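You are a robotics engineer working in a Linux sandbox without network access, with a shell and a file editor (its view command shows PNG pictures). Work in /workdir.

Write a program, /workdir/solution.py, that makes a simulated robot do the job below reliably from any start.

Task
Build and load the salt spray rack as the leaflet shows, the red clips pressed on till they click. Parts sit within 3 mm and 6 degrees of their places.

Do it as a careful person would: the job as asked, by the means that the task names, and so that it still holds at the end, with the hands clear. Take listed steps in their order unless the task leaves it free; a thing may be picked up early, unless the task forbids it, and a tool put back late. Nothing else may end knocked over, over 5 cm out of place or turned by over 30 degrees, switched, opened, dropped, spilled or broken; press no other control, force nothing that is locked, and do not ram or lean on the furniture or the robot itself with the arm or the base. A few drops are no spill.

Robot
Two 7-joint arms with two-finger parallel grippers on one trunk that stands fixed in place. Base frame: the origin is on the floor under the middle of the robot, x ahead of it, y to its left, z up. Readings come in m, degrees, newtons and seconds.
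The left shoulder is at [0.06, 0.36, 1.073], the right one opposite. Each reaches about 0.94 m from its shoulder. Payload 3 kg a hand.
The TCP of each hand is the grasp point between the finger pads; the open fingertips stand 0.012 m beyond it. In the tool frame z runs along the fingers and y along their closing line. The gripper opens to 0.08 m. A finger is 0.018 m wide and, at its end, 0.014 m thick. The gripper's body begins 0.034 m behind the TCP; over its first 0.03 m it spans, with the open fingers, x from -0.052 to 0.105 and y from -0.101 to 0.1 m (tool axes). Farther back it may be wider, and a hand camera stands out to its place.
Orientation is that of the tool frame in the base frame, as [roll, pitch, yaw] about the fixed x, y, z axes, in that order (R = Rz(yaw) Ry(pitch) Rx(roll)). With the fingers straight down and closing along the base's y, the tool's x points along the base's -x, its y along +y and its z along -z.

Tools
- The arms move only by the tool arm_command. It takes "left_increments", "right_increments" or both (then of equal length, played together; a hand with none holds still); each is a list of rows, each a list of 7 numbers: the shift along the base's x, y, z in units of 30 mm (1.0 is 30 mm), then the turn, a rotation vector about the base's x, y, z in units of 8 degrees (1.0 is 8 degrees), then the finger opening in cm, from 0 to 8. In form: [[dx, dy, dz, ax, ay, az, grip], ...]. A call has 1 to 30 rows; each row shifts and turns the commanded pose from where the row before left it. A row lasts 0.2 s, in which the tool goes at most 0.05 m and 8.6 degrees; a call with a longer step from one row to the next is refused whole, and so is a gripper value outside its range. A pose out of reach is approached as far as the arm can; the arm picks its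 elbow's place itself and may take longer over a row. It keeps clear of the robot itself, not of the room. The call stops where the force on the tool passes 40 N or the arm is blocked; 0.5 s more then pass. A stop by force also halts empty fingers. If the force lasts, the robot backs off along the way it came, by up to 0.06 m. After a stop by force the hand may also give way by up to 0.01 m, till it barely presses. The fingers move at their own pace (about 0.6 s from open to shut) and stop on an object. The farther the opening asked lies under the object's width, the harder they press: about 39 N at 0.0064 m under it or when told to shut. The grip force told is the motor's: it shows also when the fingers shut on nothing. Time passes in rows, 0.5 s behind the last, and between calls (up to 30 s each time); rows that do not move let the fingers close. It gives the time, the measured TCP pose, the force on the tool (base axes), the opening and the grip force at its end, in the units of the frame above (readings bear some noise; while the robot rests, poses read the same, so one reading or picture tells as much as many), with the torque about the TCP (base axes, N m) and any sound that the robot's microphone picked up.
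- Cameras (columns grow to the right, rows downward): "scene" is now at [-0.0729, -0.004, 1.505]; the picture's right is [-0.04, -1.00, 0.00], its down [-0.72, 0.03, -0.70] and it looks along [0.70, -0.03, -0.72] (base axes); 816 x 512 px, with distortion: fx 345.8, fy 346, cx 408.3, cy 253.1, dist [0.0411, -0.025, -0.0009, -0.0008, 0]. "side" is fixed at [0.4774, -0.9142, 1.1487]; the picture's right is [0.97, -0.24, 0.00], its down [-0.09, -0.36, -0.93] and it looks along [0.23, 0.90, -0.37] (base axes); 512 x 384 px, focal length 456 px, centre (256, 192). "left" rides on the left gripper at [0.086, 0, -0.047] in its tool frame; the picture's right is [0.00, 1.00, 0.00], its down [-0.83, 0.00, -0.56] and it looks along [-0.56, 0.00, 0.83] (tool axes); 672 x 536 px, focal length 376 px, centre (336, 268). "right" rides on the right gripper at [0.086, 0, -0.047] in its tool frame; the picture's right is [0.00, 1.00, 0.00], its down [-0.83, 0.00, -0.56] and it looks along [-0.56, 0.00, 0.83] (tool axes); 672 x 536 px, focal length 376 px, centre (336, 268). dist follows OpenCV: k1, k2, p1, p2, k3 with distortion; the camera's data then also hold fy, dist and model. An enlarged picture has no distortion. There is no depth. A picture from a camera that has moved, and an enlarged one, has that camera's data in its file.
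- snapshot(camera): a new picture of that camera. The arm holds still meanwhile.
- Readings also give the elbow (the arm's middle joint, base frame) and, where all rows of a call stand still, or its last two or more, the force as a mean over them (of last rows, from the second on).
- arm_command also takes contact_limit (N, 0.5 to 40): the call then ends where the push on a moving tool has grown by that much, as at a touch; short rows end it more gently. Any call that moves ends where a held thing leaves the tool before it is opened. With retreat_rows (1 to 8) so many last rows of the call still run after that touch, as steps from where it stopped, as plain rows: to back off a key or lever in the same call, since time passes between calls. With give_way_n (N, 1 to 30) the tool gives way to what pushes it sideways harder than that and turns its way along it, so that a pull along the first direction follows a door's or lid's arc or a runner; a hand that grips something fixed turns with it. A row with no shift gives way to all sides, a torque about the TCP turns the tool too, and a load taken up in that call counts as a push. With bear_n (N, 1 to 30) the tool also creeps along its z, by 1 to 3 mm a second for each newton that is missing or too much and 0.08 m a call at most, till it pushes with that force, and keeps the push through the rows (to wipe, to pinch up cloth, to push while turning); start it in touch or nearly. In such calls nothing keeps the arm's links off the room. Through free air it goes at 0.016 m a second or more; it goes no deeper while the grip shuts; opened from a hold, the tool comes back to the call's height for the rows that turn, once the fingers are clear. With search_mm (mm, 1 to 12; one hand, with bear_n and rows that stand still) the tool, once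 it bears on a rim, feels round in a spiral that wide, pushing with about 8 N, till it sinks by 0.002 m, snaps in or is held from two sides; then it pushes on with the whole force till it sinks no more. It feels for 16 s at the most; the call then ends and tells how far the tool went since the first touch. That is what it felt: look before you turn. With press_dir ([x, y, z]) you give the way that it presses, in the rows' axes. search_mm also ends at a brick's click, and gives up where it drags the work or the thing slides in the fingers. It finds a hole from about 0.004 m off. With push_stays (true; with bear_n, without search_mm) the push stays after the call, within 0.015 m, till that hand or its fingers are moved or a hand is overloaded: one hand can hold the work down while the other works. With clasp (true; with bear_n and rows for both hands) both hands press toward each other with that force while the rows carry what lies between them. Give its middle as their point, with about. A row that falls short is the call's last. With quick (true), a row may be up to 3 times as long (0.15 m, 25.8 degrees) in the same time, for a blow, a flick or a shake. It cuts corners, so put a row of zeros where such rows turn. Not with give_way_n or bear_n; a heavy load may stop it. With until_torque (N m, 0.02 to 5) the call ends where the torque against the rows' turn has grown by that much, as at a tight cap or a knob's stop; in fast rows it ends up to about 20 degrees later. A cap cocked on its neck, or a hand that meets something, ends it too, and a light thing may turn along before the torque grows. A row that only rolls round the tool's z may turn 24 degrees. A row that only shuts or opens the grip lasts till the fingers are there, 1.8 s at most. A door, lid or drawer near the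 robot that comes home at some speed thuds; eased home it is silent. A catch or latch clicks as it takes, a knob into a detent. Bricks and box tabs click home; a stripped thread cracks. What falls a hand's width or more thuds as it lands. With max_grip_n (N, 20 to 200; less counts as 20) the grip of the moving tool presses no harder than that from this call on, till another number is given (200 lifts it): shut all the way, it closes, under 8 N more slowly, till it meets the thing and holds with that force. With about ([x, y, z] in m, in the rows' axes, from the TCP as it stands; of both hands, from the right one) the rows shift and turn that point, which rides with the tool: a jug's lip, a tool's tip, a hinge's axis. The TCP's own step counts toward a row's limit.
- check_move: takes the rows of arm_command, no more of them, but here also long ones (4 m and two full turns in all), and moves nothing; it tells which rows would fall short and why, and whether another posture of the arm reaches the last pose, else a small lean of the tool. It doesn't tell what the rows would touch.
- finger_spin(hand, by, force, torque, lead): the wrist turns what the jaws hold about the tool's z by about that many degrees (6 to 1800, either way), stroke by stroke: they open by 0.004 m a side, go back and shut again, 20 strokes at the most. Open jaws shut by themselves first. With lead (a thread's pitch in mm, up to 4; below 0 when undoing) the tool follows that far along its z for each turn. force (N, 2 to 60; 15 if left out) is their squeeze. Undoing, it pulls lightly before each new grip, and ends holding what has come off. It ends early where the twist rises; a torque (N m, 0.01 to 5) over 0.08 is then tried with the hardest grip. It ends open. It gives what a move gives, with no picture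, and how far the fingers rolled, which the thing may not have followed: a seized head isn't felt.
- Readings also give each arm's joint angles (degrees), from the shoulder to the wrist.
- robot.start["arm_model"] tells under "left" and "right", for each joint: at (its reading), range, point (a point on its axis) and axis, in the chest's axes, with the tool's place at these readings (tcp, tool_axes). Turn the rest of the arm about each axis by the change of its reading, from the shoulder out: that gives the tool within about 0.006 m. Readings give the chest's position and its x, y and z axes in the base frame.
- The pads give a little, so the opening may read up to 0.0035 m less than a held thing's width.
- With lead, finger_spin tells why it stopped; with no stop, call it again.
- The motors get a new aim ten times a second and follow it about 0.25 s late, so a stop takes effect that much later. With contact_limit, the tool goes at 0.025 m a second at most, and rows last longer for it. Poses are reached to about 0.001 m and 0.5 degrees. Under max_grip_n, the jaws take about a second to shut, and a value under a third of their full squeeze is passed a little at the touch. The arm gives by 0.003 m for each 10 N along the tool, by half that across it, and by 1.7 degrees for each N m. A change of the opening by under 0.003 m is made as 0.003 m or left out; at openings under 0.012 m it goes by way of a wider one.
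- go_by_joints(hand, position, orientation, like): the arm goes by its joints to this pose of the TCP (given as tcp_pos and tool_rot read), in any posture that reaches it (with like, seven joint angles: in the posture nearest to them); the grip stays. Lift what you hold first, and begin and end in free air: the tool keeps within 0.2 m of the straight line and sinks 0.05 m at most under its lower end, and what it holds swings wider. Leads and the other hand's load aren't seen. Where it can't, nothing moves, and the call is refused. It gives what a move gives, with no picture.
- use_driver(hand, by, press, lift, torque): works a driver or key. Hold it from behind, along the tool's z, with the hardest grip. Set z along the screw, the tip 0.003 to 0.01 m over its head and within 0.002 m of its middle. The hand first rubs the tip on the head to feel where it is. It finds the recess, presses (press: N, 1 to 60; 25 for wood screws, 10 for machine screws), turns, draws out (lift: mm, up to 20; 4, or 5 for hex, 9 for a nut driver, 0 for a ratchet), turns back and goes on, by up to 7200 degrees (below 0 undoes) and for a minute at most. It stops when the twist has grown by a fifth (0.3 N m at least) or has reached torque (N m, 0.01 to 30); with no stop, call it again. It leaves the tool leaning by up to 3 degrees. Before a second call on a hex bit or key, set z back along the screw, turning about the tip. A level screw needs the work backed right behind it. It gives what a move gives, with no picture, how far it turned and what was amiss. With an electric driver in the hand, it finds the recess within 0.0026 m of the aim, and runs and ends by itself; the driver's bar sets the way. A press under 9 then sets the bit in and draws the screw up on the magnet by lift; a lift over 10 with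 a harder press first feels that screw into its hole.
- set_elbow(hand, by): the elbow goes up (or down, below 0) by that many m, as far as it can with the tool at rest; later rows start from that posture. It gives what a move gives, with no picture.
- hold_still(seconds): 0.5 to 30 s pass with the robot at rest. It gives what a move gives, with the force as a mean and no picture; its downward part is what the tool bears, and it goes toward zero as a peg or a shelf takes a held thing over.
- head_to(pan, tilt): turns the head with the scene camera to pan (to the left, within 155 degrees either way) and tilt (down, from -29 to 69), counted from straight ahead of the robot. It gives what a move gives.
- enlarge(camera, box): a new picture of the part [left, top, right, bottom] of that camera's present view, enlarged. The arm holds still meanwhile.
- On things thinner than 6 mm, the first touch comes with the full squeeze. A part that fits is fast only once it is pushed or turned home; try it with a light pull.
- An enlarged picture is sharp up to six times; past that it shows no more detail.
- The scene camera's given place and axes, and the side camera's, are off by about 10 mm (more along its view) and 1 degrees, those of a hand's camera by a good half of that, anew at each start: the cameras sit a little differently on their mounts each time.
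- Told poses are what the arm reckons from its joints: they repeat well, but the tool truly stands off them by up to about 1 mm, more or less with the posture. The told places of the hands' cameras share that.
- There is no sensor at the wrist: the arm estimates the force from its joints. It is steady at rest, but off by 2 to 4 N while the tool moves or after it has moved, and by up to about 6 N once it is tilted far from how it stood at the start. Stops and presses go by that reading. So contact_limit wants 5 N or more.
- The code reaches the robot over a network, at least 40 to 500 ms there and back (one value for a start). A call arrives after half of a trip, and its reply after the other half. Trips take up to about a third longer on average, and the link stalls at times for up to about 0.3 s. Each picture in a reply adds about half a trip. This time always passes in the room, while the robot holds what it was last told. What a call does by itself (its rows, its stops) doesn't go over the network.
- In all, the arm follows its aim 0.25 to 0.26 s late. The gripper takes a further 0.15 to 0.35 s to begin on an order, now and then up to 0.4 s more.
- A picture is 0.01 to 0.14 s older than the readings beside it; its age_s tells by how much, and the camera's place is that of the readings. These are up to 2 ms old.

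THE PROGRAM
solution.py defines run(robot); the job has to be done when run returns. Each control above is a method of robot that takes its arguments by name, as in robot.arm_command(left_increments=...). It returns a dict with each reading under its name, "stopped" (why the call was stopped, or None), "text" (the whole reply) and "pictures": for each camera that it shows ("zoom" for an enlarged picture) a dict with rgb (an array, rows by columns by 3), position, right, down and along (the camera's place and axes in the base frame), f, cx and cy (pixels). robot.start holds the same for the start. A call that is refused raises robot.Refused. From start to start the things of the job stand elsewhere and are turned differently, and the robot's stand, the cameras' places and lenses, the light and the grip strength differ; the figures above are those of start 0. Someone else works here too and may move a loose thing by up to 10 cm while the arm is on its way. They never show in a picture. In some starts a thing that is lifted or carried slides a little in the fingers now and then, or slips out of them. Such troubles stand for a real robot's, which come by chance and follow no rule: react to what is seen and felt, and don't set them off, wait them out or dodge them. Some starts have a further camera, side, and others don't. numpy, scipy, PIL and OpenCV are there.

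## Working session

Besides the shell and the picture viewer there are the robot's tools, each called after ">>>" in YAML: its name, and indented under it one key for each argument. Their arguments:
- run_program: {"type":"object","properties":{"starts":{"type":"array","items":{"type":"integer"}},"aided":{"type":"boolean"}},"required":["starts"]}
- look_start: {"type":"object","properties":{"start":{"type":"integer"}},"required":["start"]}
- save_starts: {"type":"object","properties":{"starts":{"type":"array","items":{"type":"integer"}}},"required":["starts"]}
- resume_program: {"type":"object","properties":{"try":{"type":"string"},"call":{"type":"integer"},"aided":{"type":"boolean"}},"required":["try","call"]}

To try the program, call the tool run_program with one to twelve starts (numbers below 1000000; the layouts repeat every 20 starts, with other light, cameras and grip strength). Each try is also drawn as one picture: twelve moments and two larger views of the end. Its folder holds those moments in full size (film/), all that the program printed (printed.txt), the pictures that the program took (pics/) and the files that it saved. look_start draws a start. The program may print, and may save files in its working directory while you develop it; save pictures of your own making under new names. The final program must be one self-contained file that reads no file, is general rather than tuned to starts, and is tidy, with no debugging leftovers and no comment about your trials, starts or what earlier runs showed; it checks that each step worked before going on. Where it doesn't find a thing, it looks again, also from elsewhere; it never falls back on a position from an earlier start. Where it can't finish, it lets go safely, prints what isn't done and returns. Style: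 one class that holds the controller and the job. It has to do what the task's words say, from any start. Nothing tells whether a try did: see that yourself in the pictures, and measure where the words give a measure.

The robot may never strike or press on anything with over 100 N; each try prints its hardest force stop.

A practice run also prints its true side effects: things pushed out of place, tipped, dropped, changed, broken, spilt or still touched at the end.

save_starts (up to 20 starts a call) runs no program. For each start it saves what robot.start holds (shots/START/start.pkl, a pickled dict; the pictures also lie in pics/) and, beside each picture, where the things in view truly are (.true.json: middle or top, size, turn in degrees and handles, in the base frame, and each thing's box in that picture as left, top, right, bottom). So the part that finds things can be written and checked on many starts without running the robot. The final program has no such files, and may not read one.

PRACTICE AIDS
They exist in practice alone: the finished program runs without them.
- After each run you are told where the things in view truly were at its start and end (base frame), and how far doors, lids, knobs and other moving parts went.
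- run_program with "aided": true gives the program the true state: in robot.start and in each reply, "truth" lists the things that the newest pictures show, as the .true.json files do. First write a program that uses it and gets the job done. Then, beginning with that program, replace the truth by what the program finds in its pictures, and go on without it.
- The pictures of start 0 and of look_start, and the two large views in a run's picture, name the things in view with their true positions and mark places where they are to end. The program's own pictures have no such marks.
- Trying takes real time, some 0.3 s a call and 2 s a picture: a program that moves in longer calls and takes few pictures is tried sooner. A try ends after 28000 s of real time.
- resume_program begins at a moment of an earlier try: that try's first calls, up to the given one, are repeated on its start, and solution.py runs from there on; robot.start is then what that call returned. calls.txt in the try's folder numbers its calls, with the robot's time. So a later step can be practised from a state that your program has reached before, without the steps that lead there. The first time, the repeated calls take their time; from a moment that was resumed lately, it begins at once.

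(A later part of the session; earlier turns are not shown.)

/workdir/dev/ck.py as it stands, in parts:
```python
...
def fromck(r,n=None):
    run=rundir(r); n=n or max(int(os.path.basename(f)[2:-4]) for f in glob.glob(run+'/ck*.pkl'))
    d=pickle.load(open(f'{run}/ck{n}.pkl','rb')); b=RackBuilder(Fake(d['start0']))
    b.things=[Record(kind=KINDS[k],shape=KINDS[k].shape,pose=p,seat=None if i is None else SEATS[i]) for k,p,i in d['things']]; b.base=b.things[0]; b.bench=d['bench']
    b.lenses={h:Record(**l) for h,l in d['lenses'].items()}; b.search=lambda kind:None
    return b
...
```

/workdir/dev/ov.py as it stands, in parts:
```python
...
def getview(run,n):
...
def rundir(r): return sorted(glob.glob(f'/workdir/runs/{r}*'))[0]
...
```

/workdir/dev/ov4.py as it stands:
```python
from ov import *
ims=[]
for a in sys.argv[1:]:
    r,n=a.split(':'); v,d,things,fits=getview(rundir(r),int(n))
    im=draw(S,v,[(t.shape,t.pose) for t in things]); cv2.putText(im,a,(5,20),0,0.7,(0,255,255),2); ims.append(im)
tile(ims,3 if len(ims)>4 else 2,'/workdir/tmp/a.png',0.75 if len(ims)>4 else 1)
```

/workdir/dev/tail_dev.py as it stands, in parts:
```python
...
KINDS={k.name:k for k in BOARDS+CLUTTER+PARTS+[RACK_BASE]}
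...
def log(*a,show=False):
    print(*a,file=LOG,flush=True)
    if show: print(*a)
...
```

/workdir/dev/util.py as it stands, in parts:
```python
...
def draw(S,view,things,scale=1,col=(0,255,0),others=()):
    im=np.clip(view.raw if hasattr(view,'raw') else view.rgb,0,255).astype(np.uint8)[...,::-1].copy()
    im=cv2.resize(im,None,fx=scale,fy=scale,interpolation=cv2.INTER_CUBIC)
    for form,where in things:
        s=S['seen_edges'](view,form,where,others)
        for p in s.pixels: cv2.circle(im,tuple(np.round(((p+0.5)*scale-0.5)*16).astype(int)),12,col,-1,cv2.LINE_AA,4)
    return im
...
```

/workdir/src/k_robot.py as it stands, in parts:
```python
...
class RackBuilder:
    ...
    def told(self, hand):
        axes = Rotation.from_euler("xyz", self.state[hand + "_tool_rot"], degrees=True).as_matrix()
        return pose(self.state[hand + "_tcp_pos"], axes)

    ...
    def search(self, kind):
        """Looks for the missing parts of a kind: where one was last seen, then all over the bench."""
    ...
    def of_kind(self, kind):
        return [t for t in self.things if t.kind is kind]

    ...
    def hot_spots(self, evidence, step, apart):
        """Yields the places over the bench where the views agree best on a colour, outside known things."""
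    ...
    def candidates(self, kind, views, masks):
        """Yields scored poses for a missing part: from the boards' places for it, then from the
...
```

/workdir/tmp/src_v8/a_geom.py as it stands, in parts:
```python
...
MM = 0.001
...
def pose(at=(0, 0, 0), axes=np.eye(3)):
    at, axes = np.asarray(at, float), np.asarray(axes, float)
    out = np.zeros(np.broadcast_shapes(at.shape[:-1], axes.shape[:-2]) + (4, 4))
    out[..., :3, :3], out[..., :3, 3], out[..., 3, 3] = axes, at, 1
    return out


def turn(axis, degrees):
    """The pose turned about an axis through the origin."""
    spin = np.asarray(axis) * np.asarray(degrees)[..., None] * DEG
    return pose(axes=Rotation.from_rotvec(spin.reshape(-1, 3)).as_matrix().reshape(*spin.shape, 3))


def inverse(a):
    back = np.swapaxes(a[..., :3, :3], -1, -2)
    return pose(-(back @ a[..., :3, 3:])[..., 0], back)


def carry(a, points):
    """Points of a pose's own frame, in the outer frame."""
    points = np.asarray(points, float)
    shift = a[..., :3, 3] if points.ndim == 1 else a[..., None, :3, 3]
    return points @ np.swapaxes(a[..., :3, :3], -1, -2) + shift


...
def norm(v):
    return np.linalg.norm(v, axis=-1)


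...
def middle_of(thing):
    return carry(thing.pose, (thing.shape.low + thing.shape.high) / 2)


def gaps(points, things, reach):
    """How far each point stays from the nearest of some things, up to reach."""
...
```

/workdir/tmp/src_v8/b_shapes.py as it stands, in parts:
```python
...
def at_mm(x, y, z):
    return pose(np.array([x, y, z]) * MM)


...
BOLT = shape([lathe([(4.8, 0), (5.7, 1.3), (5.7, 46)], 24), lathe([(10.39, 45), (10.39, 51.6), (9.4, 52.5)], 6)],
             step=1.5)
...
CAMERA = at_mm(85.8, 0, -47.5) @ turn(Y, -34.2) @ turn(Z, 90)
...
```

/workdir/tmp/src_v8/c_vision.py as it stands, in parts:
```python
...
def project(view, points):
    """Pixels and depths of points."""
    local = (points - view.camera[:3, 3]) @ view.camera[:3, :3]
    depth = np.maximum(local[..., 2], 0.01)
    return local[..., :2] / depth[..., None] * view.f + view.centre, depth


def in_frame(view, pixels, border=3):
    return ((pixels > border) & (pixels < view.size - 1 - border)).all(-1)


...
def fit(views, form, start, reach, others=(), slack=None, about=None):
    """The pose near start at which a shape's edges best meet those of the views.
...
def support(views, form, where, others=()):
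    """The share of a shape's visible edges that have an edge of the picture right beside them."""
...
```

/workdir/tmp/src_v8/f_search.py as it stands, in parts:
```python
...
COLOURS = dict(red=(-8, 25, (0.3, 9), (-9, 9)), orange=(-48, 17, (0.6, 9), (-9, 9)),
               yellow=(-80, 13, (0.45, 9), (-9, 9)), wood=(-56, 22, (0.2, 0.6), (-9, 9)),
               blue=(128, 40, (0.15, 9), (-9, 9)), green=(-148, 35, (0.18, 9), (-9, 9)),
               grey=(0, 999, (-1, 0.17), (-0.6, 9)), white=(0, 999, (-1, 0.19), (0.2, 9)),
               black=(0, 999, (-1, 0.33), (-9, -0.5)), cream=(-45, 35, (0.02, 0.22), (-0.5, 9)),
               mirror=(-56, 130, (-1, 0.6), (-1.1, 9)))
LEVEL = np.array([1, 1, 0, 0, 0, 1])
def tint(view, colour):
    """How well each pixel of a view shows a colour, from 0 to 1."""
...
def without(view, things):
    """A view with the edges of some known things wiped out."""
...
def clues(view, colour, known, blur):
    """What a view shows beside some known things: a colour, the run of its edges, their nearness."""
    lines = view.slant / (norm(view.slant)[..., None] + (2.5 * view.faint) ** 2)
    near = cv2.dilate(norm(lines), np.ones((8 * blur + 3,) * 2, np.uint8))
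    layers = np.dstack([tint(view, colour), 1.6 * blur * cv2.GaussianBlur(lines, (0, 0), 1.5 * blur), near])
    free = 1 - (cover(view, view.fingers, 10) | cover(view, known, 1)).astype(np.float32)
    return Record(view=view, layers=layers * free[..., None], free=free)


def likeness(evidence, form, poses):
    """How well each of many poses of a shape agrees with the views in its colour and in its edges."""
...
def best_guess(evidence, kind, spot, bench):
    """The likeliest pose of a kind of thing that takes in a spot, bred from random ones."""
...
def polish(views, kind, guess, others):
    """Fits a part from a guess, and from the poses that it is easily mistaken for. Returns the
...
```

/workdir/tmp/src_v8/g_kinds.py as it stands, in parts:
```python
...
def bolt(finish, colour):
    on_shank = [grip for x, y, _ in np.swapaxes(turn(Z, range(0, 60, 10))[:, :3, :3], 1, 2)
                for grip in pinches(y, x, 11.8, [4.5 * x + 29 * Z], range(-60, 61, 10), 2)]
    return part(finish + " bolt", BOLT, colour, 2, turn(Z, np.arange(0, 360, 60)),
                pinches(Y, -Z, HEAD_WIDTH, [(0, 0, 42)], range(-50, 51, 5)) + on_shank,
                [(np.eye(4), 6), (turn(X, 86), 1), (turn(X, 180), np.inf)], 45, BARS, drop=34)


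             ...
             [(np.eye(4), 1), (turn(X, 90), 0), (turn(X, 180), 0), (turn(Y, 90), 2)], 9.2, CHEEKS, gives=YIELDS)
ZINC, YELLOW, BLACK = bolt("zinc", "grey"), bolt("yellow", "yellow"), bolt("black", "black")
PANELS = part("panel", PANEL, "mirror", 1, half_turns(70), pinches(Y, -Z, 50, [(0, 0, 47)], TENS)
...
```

View /workdir/tmp/a.png

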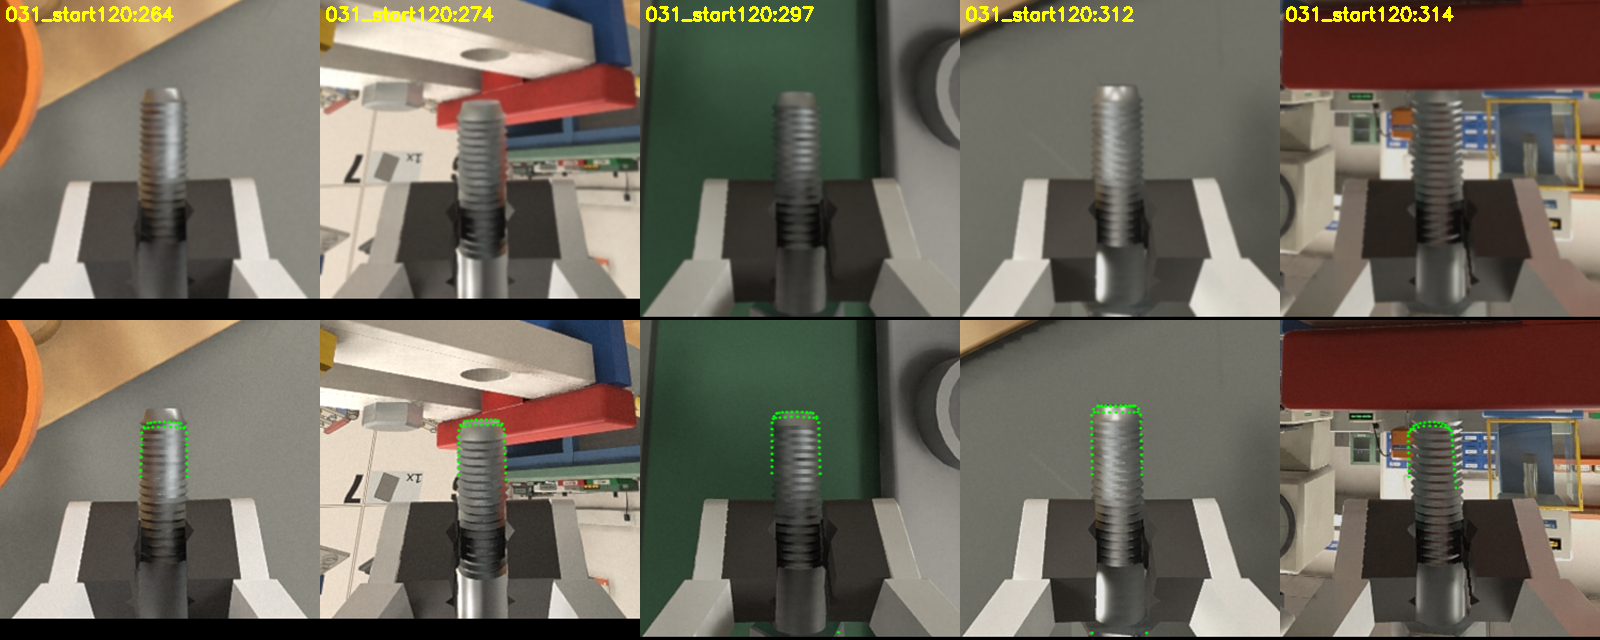

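```bash
cd /workdir/dev; export OMP_NUM_THREADS=1; cat > t38.py <<'E'
from ov import *
import re
for run in sorted(glob.glob('/workdir/runs/0[123]*')):
    if not os.path.exists(run+'/log.txt') or int(run.split('/')[-1][:3])<16: continue
    L=open(run+'/log.txt').read().split('\n'); out=None; n=0; width=None
    for l in L:
        m=re.match(r'\s*#(\d+) look',l)
        if m: n=int(m[1])
        if l.startswith(('TAKE','DRAG')):
            if out and out[1]: print(run[-12:],' '.join(out[2]))
            out=[l,False,[l.split()[2][:1]]] if 'bolt' in l and l.startswith('TAKE') else None
        elif out:
            if 'max_grip_n' in l and len(out[2])==1: out[1]=float(re.search(r'op ([\d.]+)',l)[1])<0.014
            if l.strip().startswith('held') and out[1]:
                v,d,things,fits=getview(run,n); w=[f for f in fits if f[0]=='held'][0][2]
                if len(out[2])==1:
                    tool=v.told@inverse(CAMERA); ax=-(inverse(tool)@w)[:3,2]; out[2].append('#%d tip%+.0f'%(n,np.degrees(np.arctan2(ax[0],ax[2]))))
                a=[float(x) for x in re.findall(r'-?\d+\.\d*',l)]
                out[2].append('h%.2f'%a[0]+('(%.0fmm,%.0fd)'%(norm(a[1:4]),norm(a[4:7])) if norm(a[4:7])>3.5 or norm(a[1:4])>1.5 else ''))
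            if l.startswith('PUT'): out[2].append(l.split()[1] if len(l.split())>1 else '')
            if 'inserted' in l: out[2].append('i%.0f'%float(l.split()[2]))
            if l.startswith('SETBACK'): out[2].append('!'+l.split()[-1])
    if out and out[1]: print(run[-12:],' '.join(out[2]))
E
python t38.py 2>&1 | cut -c1-200
```

```text
/017_start20 z #273 tip+41 h0.62 seat h0.78 i-0
/017_start31 y #60 tip+110 h0.84 park h0.83
/017_start31 y #249 tip+49 h0.86(6mm,1d) seat h0.79 i16 i-1
/017_start31 z #263 tip+90 h0.80 park h0.79
/017_start31 z #276 tip+49 h0.82 seat h0.76 i0
/017_start32 z #234 tip+50 h0.82 seat h0.72 i16 i-1
/018_start43 b #246 tip+101 h0.82 park h0.80
/018_start43 b #259 tip+36 h0.81(6mm,4d) seat h0.68 i18 i0
/018_start58 y #43 tip+70 h0.77 park h0.80
/019_start73 b
/019_start73 b #247 tip+60 h0.85 seat h0.83 i0
/019_start78 y #51 tip+70 h0.85 park h0.85
/019_start78 y #294 tip+39 h0.76 seat h0.81 i1
/021_start65 b #427 tip+80 h0.80 park h0.77
/021_start65 b #438 tip+40 h0.87(5mm,1d) seat h0.81 i16 i16 i16 !in seat h0.79 i16 i16 i16 !in seat h0.84 i16 i16 i16 !in seat h0.78 i16 i16 i16 !in seat h0.76(2mm,5d) i18 i18 i-2
/021_start66 y #748 tip+100 h0.83 park h0.82
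/021_start66 y #762 tip+38 h0.80 seat !drop
/021_start66 y #792 tip+44 h0.74(6mm,4d) seat !drop
/022_start88 y #54 tip+80 h0.85 park h0.75
/022_start88 y #242 tip+80 h0.77 park h0.76
/022_start88 y #253 tip+40 h0.82 seat h0.80 i1
025_start118 y #43 tip+70 h0.76 park h0.76
025_start118 y #307 tip+39 h0.79 seat h0.79 i-0
027_start118 y #307 tip+40 h0.83(6mm,1d) seat h0.79 i16 i16 i16 !in seat h0.76 i17 i17 i-0
028_start101 y #271 tip+50 h0.77 seat h0.76 i1
028_start108 y !bolt
028_start108 y #137 tip+102 h0.81 park h0.80
028_start108 y #244 tip+92 h0.76 park h0.76
028_start108 y #256 tip+40 h0.77 seat h0.80 i0
028_start111 z #281 tip+79 h0.84 park h0.77
028_start111 z #297 tip+47 h0.66 seat h0.68(5mm,3d) !fingers seat h0.84 i16 i16 i-1
028_start111 y #411 tip+111 h0.77 park h0.77
028_start111 y !up
028_start111 y #434 tip+50 h0.79 seat h0.78 i0
028_start112 z #230 tip+48 h0.84 seat h0.70 i16 i15 i-1
029_start122 y #277 tip+19 h0.79(2mm,21d) seat h0.73 i19 i19 i12 !in seat h0.70 i12 i10 i8 i7 i6 !in park h0.21
029_start122 y #317 tip+60 h0.76 seat h0.76 i-0
029_start123 b #256 tip+101 h0.81 park h0.82
029_start123 b #269 tip+48 h0.71 seat h0.70 i-0
029_start131 y #61 tip+110 h0.77 park h0.75
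029_start131 y #241 tip+49 h0.66 seat h0.75(6mm,3d) !fingers park h0.71
029_start131 y #255 tip+50 h0.76 seat h0.74 i-0
029_start131 z #284 tip+81 h0.74 park h0.75
029_start131 z #300 tip+49 h0.77 seat h0.79 i0
031_start120 z #264 tip+34 h0.71(4mm,15d) seat h0.70 i17 i17 i14 !in seat h0.69 i14 i14 i5 !in park h0.66(2mm,5d) !fingers park h0.64
031_start120 z #297 tip+39 h0.55 seat h0.51 !fingers park h0.64
031_start120 z #312 tip+48 h0.73 seat h0.65(4mm,24d) !fingers seat h0.35 !fingers park h0.64(4mm,5d) !fingers park h0.59
031_start120 z #342 tip+60 h0.70 seat !way
031_start133 b #285 tip+40 h0.63 seat h0.61 i15 i15 i-2
```

```bash
cd /workdir/runs/031_start120; awk '/#343 /,/#420 /' log.txt | grep -v "arm_c\|go_by" | cut -c1-110 | grep -v "recheck" | awk '{printf "%s; ", ($2=="look"? $1" "$3: $0)}'; cd /workdir/dev; export OMP_NUM_THREADS=1; cat t25.py; python ov4.py 031_start120:346 031_start120:348 031_start120:350 031_start120:356 031_start120:358 031_start120:360
```

```text
SETBACK #343 the hand was stopped on its way; CHECKPOINT 344; #346 l; #348 l; #350 l; DRAG r zinc bolt cost 196 [ 0.633 -0.018  0.761] [-13. -15.   0.] l2; #354 r;    confirm zinc bolt share 0.40 moved [ 1.2 -1.6  0. ] [ 0.1 -0.2 -2. ]; SETBACK #354 the zinc bolt is not where it was; CHECKPOINT 355; #357 r; #359 r; #361 r; #363 r; #365 r; #367 r; #369 r; #373 l; #375 l; #377 l; #379 l; #383 r; #385 r; #387 r; #389 r; #391 r; #393 r; #395 r; #397 r; #399 r; #401 r; #403 r; #405 r; #410 l; #412 l; #414 l; #416 l; STUCK no zinc bolt can be found and taken; seated 11 of 15, calls 418, sim 1179 s, real 1423 s; """t25.py RUN ck kind n... : candidates for a kind in logged views"""
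from ck import *
import time
r,ck,name=sys.argv[1:4]; b=fromck(r,int(ck)); run=rundir(r)
views=[getview(run,int(n))[0] for n in sys.argv[4:]]
kind=KINDS[name]; b.things=[t for t in b.things if t.kind is not kind or t.seat is not None]
views=[without(v,b.things) for v in views]; t0=time.time()
for score,where in b.candidates(kind,views,[t for t in b.things if t.kind.blocks_view and (t.kind.fixture or os.environ.get("M"))]):
    print('%.2f'%score,np.round(carry(where,(kind.shape.low+kind.shape.high)/2),3),np.round(where[:3,2],2),'%.0fs'%(time.time()-t0))
```

View /workdir/tmp/a.png

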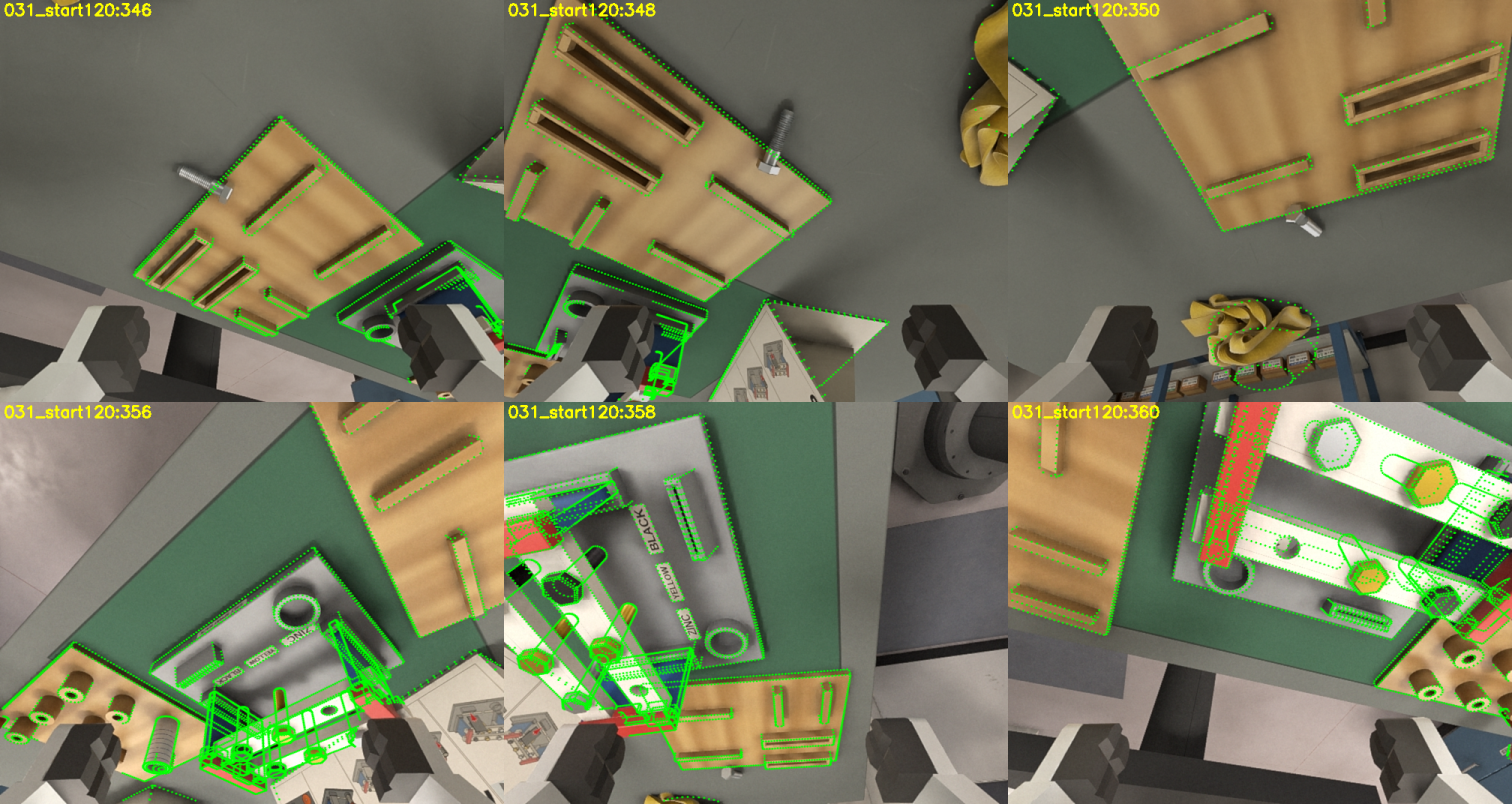

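```bash
cd /workdir/dev; export OMP_NUM_THREADS=1; M=1 python t25.py 031_start120 344 "zinc bolt" 346 348 350; cat > t39.py <<'E'
from ck import *
r,ck,name=sys.argv[1:4]; b=fromck(r,int(ck)); run=rundir(r)
views=[getview(run,int(n))[0] for n in sys.argv[4:]]
kind=KINDS[name]; b.things=[t for t in b.things if t.kind is not kind or t.seat is not None]
views=[without(v,b.things) for v in views]
ev=[clues(v,kind.colour,[t for t in b.things if t.kind.blocks_view],1) for v in views]
print([np.round(s,3).tolist() for s in islice(b.hot_spots(ev,0.006,0.022),30)])
ims=[np.vstack([np.clip(c.layers[...,0]*255,0,255),np.clip(c.layers[...,0]*c.layers[...,3]*255,0,255)]).astype(np.uint8) for c in ev]
cv2.imwrite('/workdir/tmp/a.png',cv2.resize(np.hstack(ims),None,fx=0.6,fy=0.6))
E
python t39.py 031_start120 344 "zinc bolt" 346 348 350
```

```text
0.35 [0.452 0.139 0.766] [-0.06 -0.03  1.  ] 0s
0.34 [0.472 0.15  0.774] [-0.08 -0.05  1.  ] 0s
0.32 [0.531 0.181 0.774] [0.   0.01 1.  ] 0s
0.29 [0.519 0.174 0.765] [0.14 0.05 0.99] 0s
0.21 [0.751 0.346 0.754] [-0.04  1.   -0.01] 1s
0.10 [0.76  0.354 0.78 ] [ 0.49 -0.01  0.87] 1s
0.13 [0.671 0.07  0.824] [-0.02  1.    0.03] 1s
0.13 [0.662 0.094 0.818] [0.13 0.98 0.12] 1s
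0.25 [0.8   0.057 0.779] [ 0.19  0.36 -0.91] 1s
0.39 [0.662 0.049 0.752] [0.57 0.68 0.46] 1s
0.19 [0.665 0.122 0.821] [-0.01 -0.99 -0.1 ] 1s
0.14 [0.672 0.058 0.827] [0.07 1.   0.04] 2s
-0.40 [ 0.535 -0.082  0.765] [0. 0. 1.] 2s
0.71 [0.65  0.008 0.743] [0.09 0.99 0.06] 2s
-0.40 [ 0.48  -0.154  0.765] [ 0. -0.  1.] 2s
-0.40 [ 0.508 -0.109  0.765] [-0.  0. -1.] 2s
-0.40 [ 0.556 -0.046  0.765] [ 0. -0. -1.] 2s
0.42 [0.81  0.072 0.764] [ 0.51 -0.73 -0.45] 2s
[[0.757, 0.321, 0.762], [0.745, 0.351, 0.754], [0.667, 0.093, 0.83], [0.661, 0.117, 0.822], [0.811, 0.069, 0.763], [0.679, 0.063, 0.763], [0.661, 0.141, 0.83], [0.667, 0.039, 0.822], [0.529, -0.088, 0.746], [0.655, 0.009, 0.763], [0.475, -0.142, 0.746], [0.499, -0.112, 0.746], [0.553, -0.052, 0.763], [0.805, 0.093, 0.78], [0.535, 0.182, 0.746], [0.457, -0.16, 0.746], [0.583, -0.015, 0.78], [0.535, 0.032, 0.746], [0.535, 0.062, 0.746], [0.547, -0.196, 0.746], [0.535, 0.098, 0.746], [0.804, 0.573, 0.745], [0.661, 0.165, 0.821], [0.535, 0.266, 0.746], [0.547, -0.172, 0.746], [0.535, -0.004, 0.746], [0.535, -0.034, 0.746], [0.547, -0.106, 0.746], [0.594, 0.447, 0.796], [0.535, 0.128, 0.746]]
```

View /workdir/tmp/a.png

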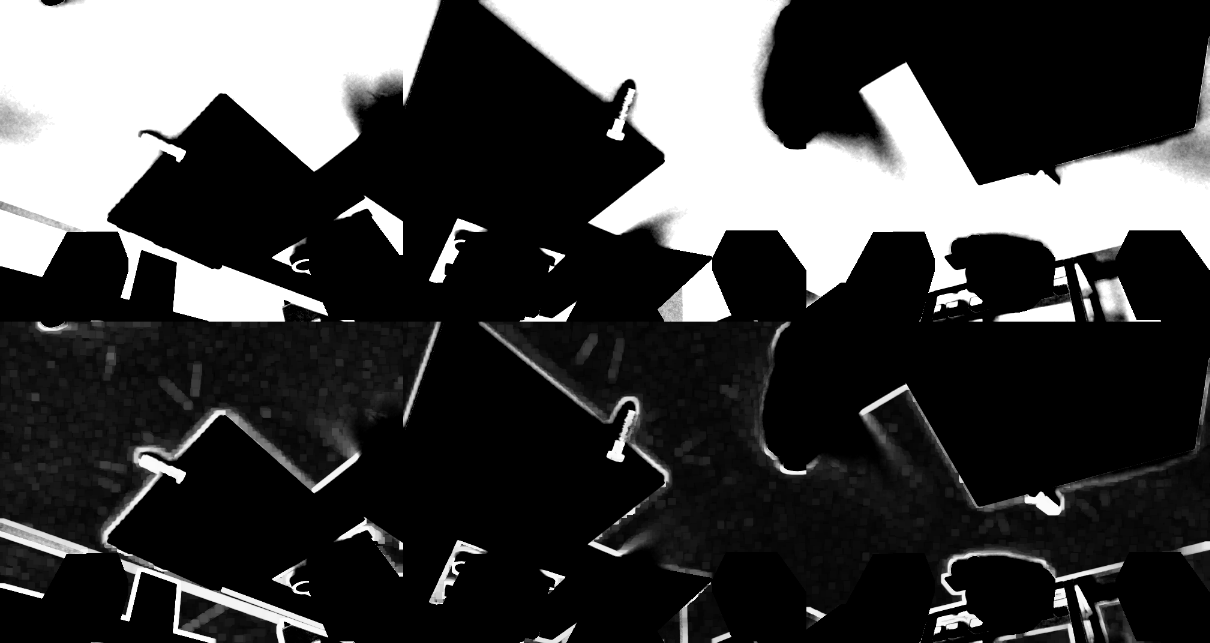

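```bash
cd /workdir/dev; export OMP_NUM_THREADS=1; cat > t40.py <<'E'
from ck import *
b=fromck('031_start120',344); run=rundir('031_start120')
raw=[getview(run,int(n))[0] for n in (346,348,350)]
kind=ZINC; views=[without(v,b.things) for v in raw]
ev=[clues(v,kind.colour,[t for t in b.things if t.kind.blocks_view],1) for v in views]
res=[]
for yaw in range(-85,-55,5):
  for el in (10,17,24):
    w=pose((0.75,0.333,0.753+0.001))@turn(Z,yaw)@turn(Y,90-el)@at_mm(0,0,-26)
    for tw in (0,30):
        f=fit(views,BOLT,w@turn(Z,tw),3*MM,b.things); res.append(f)
res.sort(key=lambda f:-f[1])
for f in res[:4]: print('%.2f'%f[1],np.round(carry(f[0],26*MM*Z),4),np.round(f[0][:3,2],2),likeness(ev,BOLT,f[0][None]),[round(support([v],BOLT,f[0],b.things),2) for v in views],[round(support([v],BOLT,f[0],b.things),2) for v in raw])
for i in range(4):
    g=best_guess(ev,kind,np.array([0.757,0.321,0.762]) if i%2 else np.array([0.745,0.351,0.754]),b.bench); print(np.round(carry(g,26*MM*Z),3),np.round(g[:3,2],2),likeness(ev,BOLT,g[None]))
ims=[]
for v in raw:
    c=project(v,np.array([0.75,0.333,0.753]))[0].astype(int); im=draw(S,v,[(BOLT,res[0][0])],3)
    ims.append(im[c[1]*3-180:c[1]*3+180,c[0]*3-180:c[0]*3+180])
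cv2.imwrite('/workdir/tmp/a.png',np.hstack(ims))
E
python t40.py
```

```text
0.71 [0.7502 0.3339 0.7522] [ 0.19 -0.94  0.29] (array([0.55680365]), array([0.46123665])) [np.float64(0.58), np.float64(0.67), np.float64(0.8)] [np.float64(0.59), np.float64(0.69), np.float64(0.77)]
0.71 [0.7501 0.3339 0.7522] [ 0.19 -0.94  0.28] (array([0.55476789]), array([0.46365249])) [np.float64(0.6), np.float64(0.66), np.float64(0.79)] [np.float64(0.6), np.float64(0.69), np.float64(0.76)]
0.71 [0.7502 0.3339 0.7522] [ 0.19 -0.94  0.29] (array([0.52577868]), array([0.44208541])) [np.float64(0.59), np.float64(0.66), np.float64(0.78)] [np.float64(0.61), np.float64(0.69), np.float64(0.75)]
0.71 [0.7502 0.3339 0.7522] [ 0.19 -0.94  0.28] (array([0.5540581]), array([0.46473064])) [np.float64(0.59), np.float64(0.66), np.float64(0.78)] [np.float64(0.6), np.float64(0.69), np.float64(0.75)]
[0.742 0.35  0.784] [ 0.29 -0.05 -0.96] (array([0.83356857]), array([0.13292942]))
[0.751 0.349 0.757] [-0.11  0.96  0.24] (array([0.80230836]), array([0.17532934]))
[0.755 0.351 0.768] [ 0.48 -0.13  0.87] (array([0.82281728]), array([0.22554304]))
[0.749 0.349 0.752] [-0.09  0.99 -0.09] (array([0.79043775]), array([0.21157278]))
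```

View /workdir/tmp/a.png

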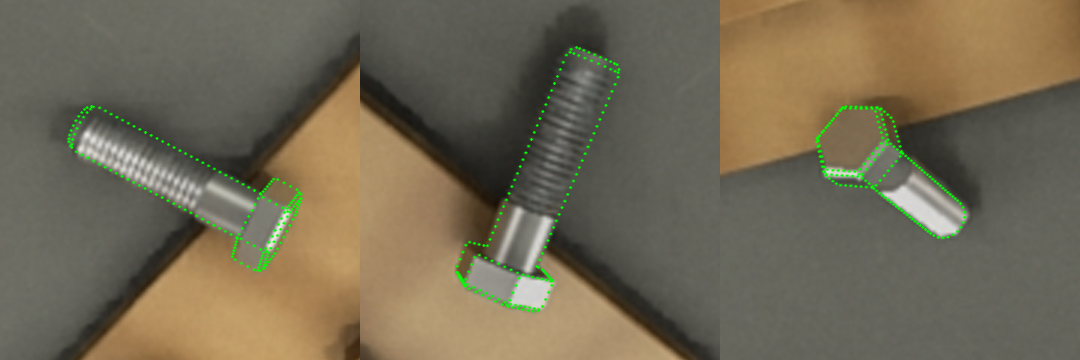

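```bash
cd /workdir; python - <<'E'
p='src/f_search.py'; s=open(p).read()
s=s.replace('''               mirror=(-56, 130, (-1, 0.6), (-1.1, 9)))''','''               mirror=(-56, 130, (-1, 0.6), (-1.1, 9)), steel=(0, 999, (-1, 0.24), (-0.9, 9)))''')
s=s.replace('''    """What a view shows beside some known things: a colour, the run of its edges, their nearness."""
''','''    """What a view shows beside some known things: a colour, the run of its edges, their nearness.
    Steel is as grey as the bench, so it counts only near edges."""
''')
s=s.replace('''    layers = np.dstack([tint(view, colour), 1.6''','''    shade = tint(view, colour) * (near if colour == "steel" else 1)
    layers = np.dstack([shade, 1.6''')
open(p,'w').write(s)
p='src/g_kinds.py'; s=open(p).read()
s=s.replace('bolt("zinc", "grey")','bolt("zinc", "steel")')
open(p,'w').write(s)
E
head -20 dev/off.py; head -12 dev/p1.py; cd dev; cat > t41.py <<'E'
"""zinc search on survey views: t41.py colour runs..."""
from ck import *
import time
ZINC.colour=sys.argv[1]
if len(sys.argv[1].split(':'))>1:
    a=sys.argv[1].split(':'); ZINC.colour='steel'; COLOURS['steel']=(0,999,(-1,float(a[1])),(float(a[2]),9))
tot=[]
for r in sys.argv[2:]:
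  for run in sorted(glob.glob(f'/workdir/runs/{r}*')):
    name=run.split('/')[-1]; n=min(int(os.path.basename(f)[2:-4]) for f in glob.glob(run+'/ck*.pkl')); b=fromck(name,n)
    ns=sorted(k for k in (int(os.path.basename(f)[1:-4]) for f in glob.glob(run+'/v*.pkl')) if k<=n)[:16]
    views=[]
    for k in ns:
        v,d,_,_=getview(run,k); v.lens=b.lenses[d['hand']]; v.camera=v.told@v.lens.pose; views.append(v)
    true=b.of_kind(ZINC); b.things=[t for t in b.things if t.kind is not ZINC]
    views=[without(v,b.things) for v in views]; b.missing=lambda k:1
    c=list(b.candidates(ZINC,views,[t for t in b.things if t.kind.blocks_view]))
    hit=lambda t,w: norm(carry(t.pose,[[0,0,0],[0,0,.05]])-carry(w,[[0,0,0],[0,0,.05]])).max()<3*MM
    best=[max([s for s,w in c if hit(t,w)],default=0) for t in true]; false=max([s for s,w in c if not any(hit(t,w) for t in true)],default=0)
    tot.append((min(best),false)); print(name[-3:],'%s/%.2f'%(','.join('%.2f%s'%(x,'L'*int(t.pose[2,2]<.9)) for x,t in zip(best,true)),false),end='  ',flush=True)
tot=np.array(tot); print('\n',sys.argv[1],'mean true %.3f min %.2f; false mean %.2f max %.2f'%(tot[:,0].mean(),tot[:,0].min(),tot[:,1].mean(),tot[:,1].max()))
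E
export OMP_NUM_THREADS=1; (python t41.py grey 028 029 031 > /workdir/tmp/o1.txt 2>&1 &) ; python t41.py steel 028 029 031; sleep 5; cat /workdir/tmp/o1.txt; M=1 python t25.py 031_start120 344 "zinc bolt" 346 348 350 | sort -r | head -4
```

```text
import sys, os, pickle, glob, json, time
sys.path.insert(0,'/workdir/dev')
from util import *
S=globals()
exec(build())
class Fake:
    def __init__(s,start): s.start=start
def load(st):
    f=sorted(glob.glob(f'/workdir/runs/00[789]_start{st}/survey.pkl'))[-1]
    d=pickle.load(open(f,'rb'))
    b=RackBuilder(Fake(pickle.load(open(f'/workdir/shots/{st}/start.pkl','rb'))))
    for h in HANDS: b.lenses[h]=Record(pose=d['cams'][h]['mount'],grey=d['cams'][h]['grey'],f=b.lenses[h].f)
    views=[]
    for p,h,fs in zip(d['pics'],d['hands'],d['fingers']):
        v=make_view(p,b.lenses[h]); v.fingers=[Record(shape=FINGER,pose=v.told@inverse(CAMERA)@q) for q in finger_poses(0.08)]; v.raw=p['rgb']; v.hand=h; views.append(v)
    b.base=Record(kind=RACK_BASE,shape=BASE,pose=d['base'],seat=None); b.bench=d['base'][2,3]; b.things=[b.base]
    return b,views
NAMES={'rack cheek':'cheek','hanger bar':'bar','zinc sample bolt':'zinc bolt','passivated sample bolt':'yellow bolt','oxide sample bolt':'black bolt','fog collector':'collector','fog funnel':'funnel','reference panel':'panel','locking clip':'clip','specimen board':'specimen board','frame board':'frame board'}
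def truth(st):
    out=[]
from off import *
def light(st):
    d=pickle.load(open(f'/workdir/shots/{st}/start.pkl','rb'))
    b=RackBuilder(Fake(d)); restore(b,st); b.bench=b.base.pose[2,3]
    H=height_map([t for t in b.things if t.kind.fixture],b.bench)
    for t in b.things:
        if not t.kind.fixture: t.pose=settled(t.kind,t.pose,H)
    return b
def desc(p):
    return 'c%.0f l%.0f%s%s'%(p.cost,norm(lean_and_twist(p.tool)[0])/DEG,' give%s'%p.give if p.give else '',' lift%.0f'%(p.lift*1000) if p.lift>0.001 else '')
def fmt(d): return '%s %s'%(np.round(d[:2]*1000),np.round(d[5]/DEG))
def rel(b,p): return '(%d,%d)'%tuple(np.round(carry(inverse(b.base.pose),p)[:2]*1000))
101 0.80,0.81/0.40  106 0.73,0.73/0.47  108 0.72,0.72/0.43  111 0.71,0.00L/0.56  112 0.73,0.58L/0.49  122 0.83,0.81/0.51  123 0.76,0.71/0.38  129 0.75,0.75/0.42  131 0.76,0.71L/0.45  134 0.70,0.70/0.56  120 0.73,0.64L/0.37  124 0.81,0.78/0.52  125 0.81,0.76/0.37  127 0.74,0.72/0.44  130 0.72,0.74/0.39  133 0.78,0.76/0.44  135 0.75,0.70/0.57  
 steel mean true 0.681 min 0.00; false mean 0.46 max 0.57
101 0.79,0.81/0.32  106 0.73,0.73/0.38  108 0.72,0.72/0.33  111 0.70,0.57L/0.56  112 0.73,0.56L/0.46  122 0.83,0.81/0.46  123 0.76,0.71/0.45  129 0.75,0.75/0.42  131 0.77,0.72L/0.50  134 0.70,0.69/0.51  120 0.73,0.65L/0.37  124 0.80,0.79/0.35  125 0.81,0.73/0.31  127 0.74,0.72/0.34  130 0.72,0.74/0.33  133 0.78,0.75/0.37  0.71 [0.75  0.334 0.752] [ 0.19 -0.94  0.29] 1s
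0.71 [0.75  0.334 0.752] [ 0.19 -0.94  0.28] 1s
0.56 [0.65  0.012 0.74 ] [ 0.06  0.99 -0.13] 2s
0.54 [0.764 0.535 0.775] [-0.12  0.02  0.99] 0s
```

```bash
cd /workdir/dev; export OMP_NUM_THREADS=1; cat > t42.py <<'E'
from ck import *
ims=[]
for name in sys.argv[1:]:
    run=rundir(name); n=min(int(os.path.basename(f)[2:-4]) for f in glob.glob(run+'/ck*.pkl')); b=fromck(name,n)
    ns=sorted(k for k in (int(os.path.basename(f)[1:-4]) for f in glob.glob(run+'/v*.pkl')) if k<=n)[:16]
    views=[]
    for k in ns:
        v,d,_,_=getview(run,k); v.lens=b.lenses[d['hand']]; v.camera=v.told@v.lens.pose; views.append(v)
    t=[t for t in b.of_kind(ZINC) if t.pose[2,2]<0.9][0]; b.things=[t for t in b.things if t.kind is not ZINC]
    views=[without(v,b.things) for v in views]; m=middle_of(t)
    ev=[clues(v,'steel',[t for t in b.things if t.kind.blocks_view],1) for v in views]
    spots=list(islice(b.hot_spots(ev,0.006,0.022),40)); ranks=[i for i,s in enumerate(spots) if gaps(s,[t],0.02)<0.006]; print(name,np.round(m,3),'ranks',ranks)
    near=[c for c in ev if in_frame(c.view,project(c.view,m)[0]) and norm(c.view.camera[:3,3]-m)<0.55]
    print(' true',np.round(likeness(near,BOLT,t.pose[None]),2).ravel(),[round(float(support([c.view],BOLT,t.pose,b.things)),2) for c in near])
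    for i in range(6):
        g=best_guess(near,ZINC,spots[ranks[0]],b.bench); w,s=polish([c.view for c in near],ZINC,g,b.things); print('  ',np.round(likeness(near,BOLT,g[None]),2).ravel(),np.round((carry(g,26*MM*Z)-m)*1000),round(g[:3,2]@t.pose[:3,2],2),'%.2f'%s)
    row=[]
    for c in near[-6:]:
        p=project(c.view,m)[0].astype(int)+100; im=cv2.copyMakeBorder(c.view.raw[...,::-1].copy(),100,100,100,100,0)
        row.append(cv2.resize(im[p[1]-45:p[1]+45,p[0]-45:p[0]+45],(240,240),interpolation=cv2.INTER_CUBIC))
    ims.append(np.hstack(row+[row[0]*0]*(6-len(row))))
cv2.imwrite('/workdir/tmp/a.png',np.vstack(ims))
E
python t42.py 028_start111 028_start112 031_start120
```

```text
028_start111 [ 0.685 -0.302  0.747] ranks [1, 2]
 true [0.86 0.35] [0.51, 0.47, 0.57, 0.4]
   [0.86 0.43] [-1.  0.  2.] 1.0 0.56
   [0.86 0.43] [-0.  0.  3.] 1.0 0.56
   [0.86 0.43] [-0.  0.  3.] 1.0 0.56
   [0.86 0.43] [-0.  1.  3.] 1.0 0.56
   [0.86 0.42] [-0.  0.  3.] 1.0 0.56
   [0.86 0.43] [0. 0. 4.] 0.99 0.56
028_start112 [ 0.534 -0.239  0.745] ranks [0, 1]
 true [0.87 0.34] [0.65, 0.41, 0.55, 0.6, 0.38]
   [0.87 0.36] [1. 1. 6.] 0.99 0.59
   [0.87 0.34] [1. 1. 7.] 0.99 0.58
   [0.86 0.38] [1. 0. 6.] 0.99 0.58
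   [0.87 0.37] [1. 2. 7.] 0.99 0.58
   [0.87 0.35] [2. 1. 7.] 0.99 0.57
   [0.87 0.35] [1. 1. 7.] 0.99 0.55
031_start120 [ 0.613 -0.454  0.75 ] ranks [0, 1]
 true [0.83 0.36] [0.72, 0.68, 0.44, 0.51]
   [0.84 0.38] [ 0. -1. -0.] 1.0 0.64
   [0.84 0.39] [-0. -1. -0.] 1.0 0.65
   [0.84 0.39] [ 0. -1.  0.] 1.0 0.64
   [0.83 0.39] [ 1. -0.  0.] 1.0 0.65
   [0.84 0.37] [ 0. -1.  1.] 1.0 0.65
   [0.84 0.38] [-0. -1. -1.] 1.0 0.65
```

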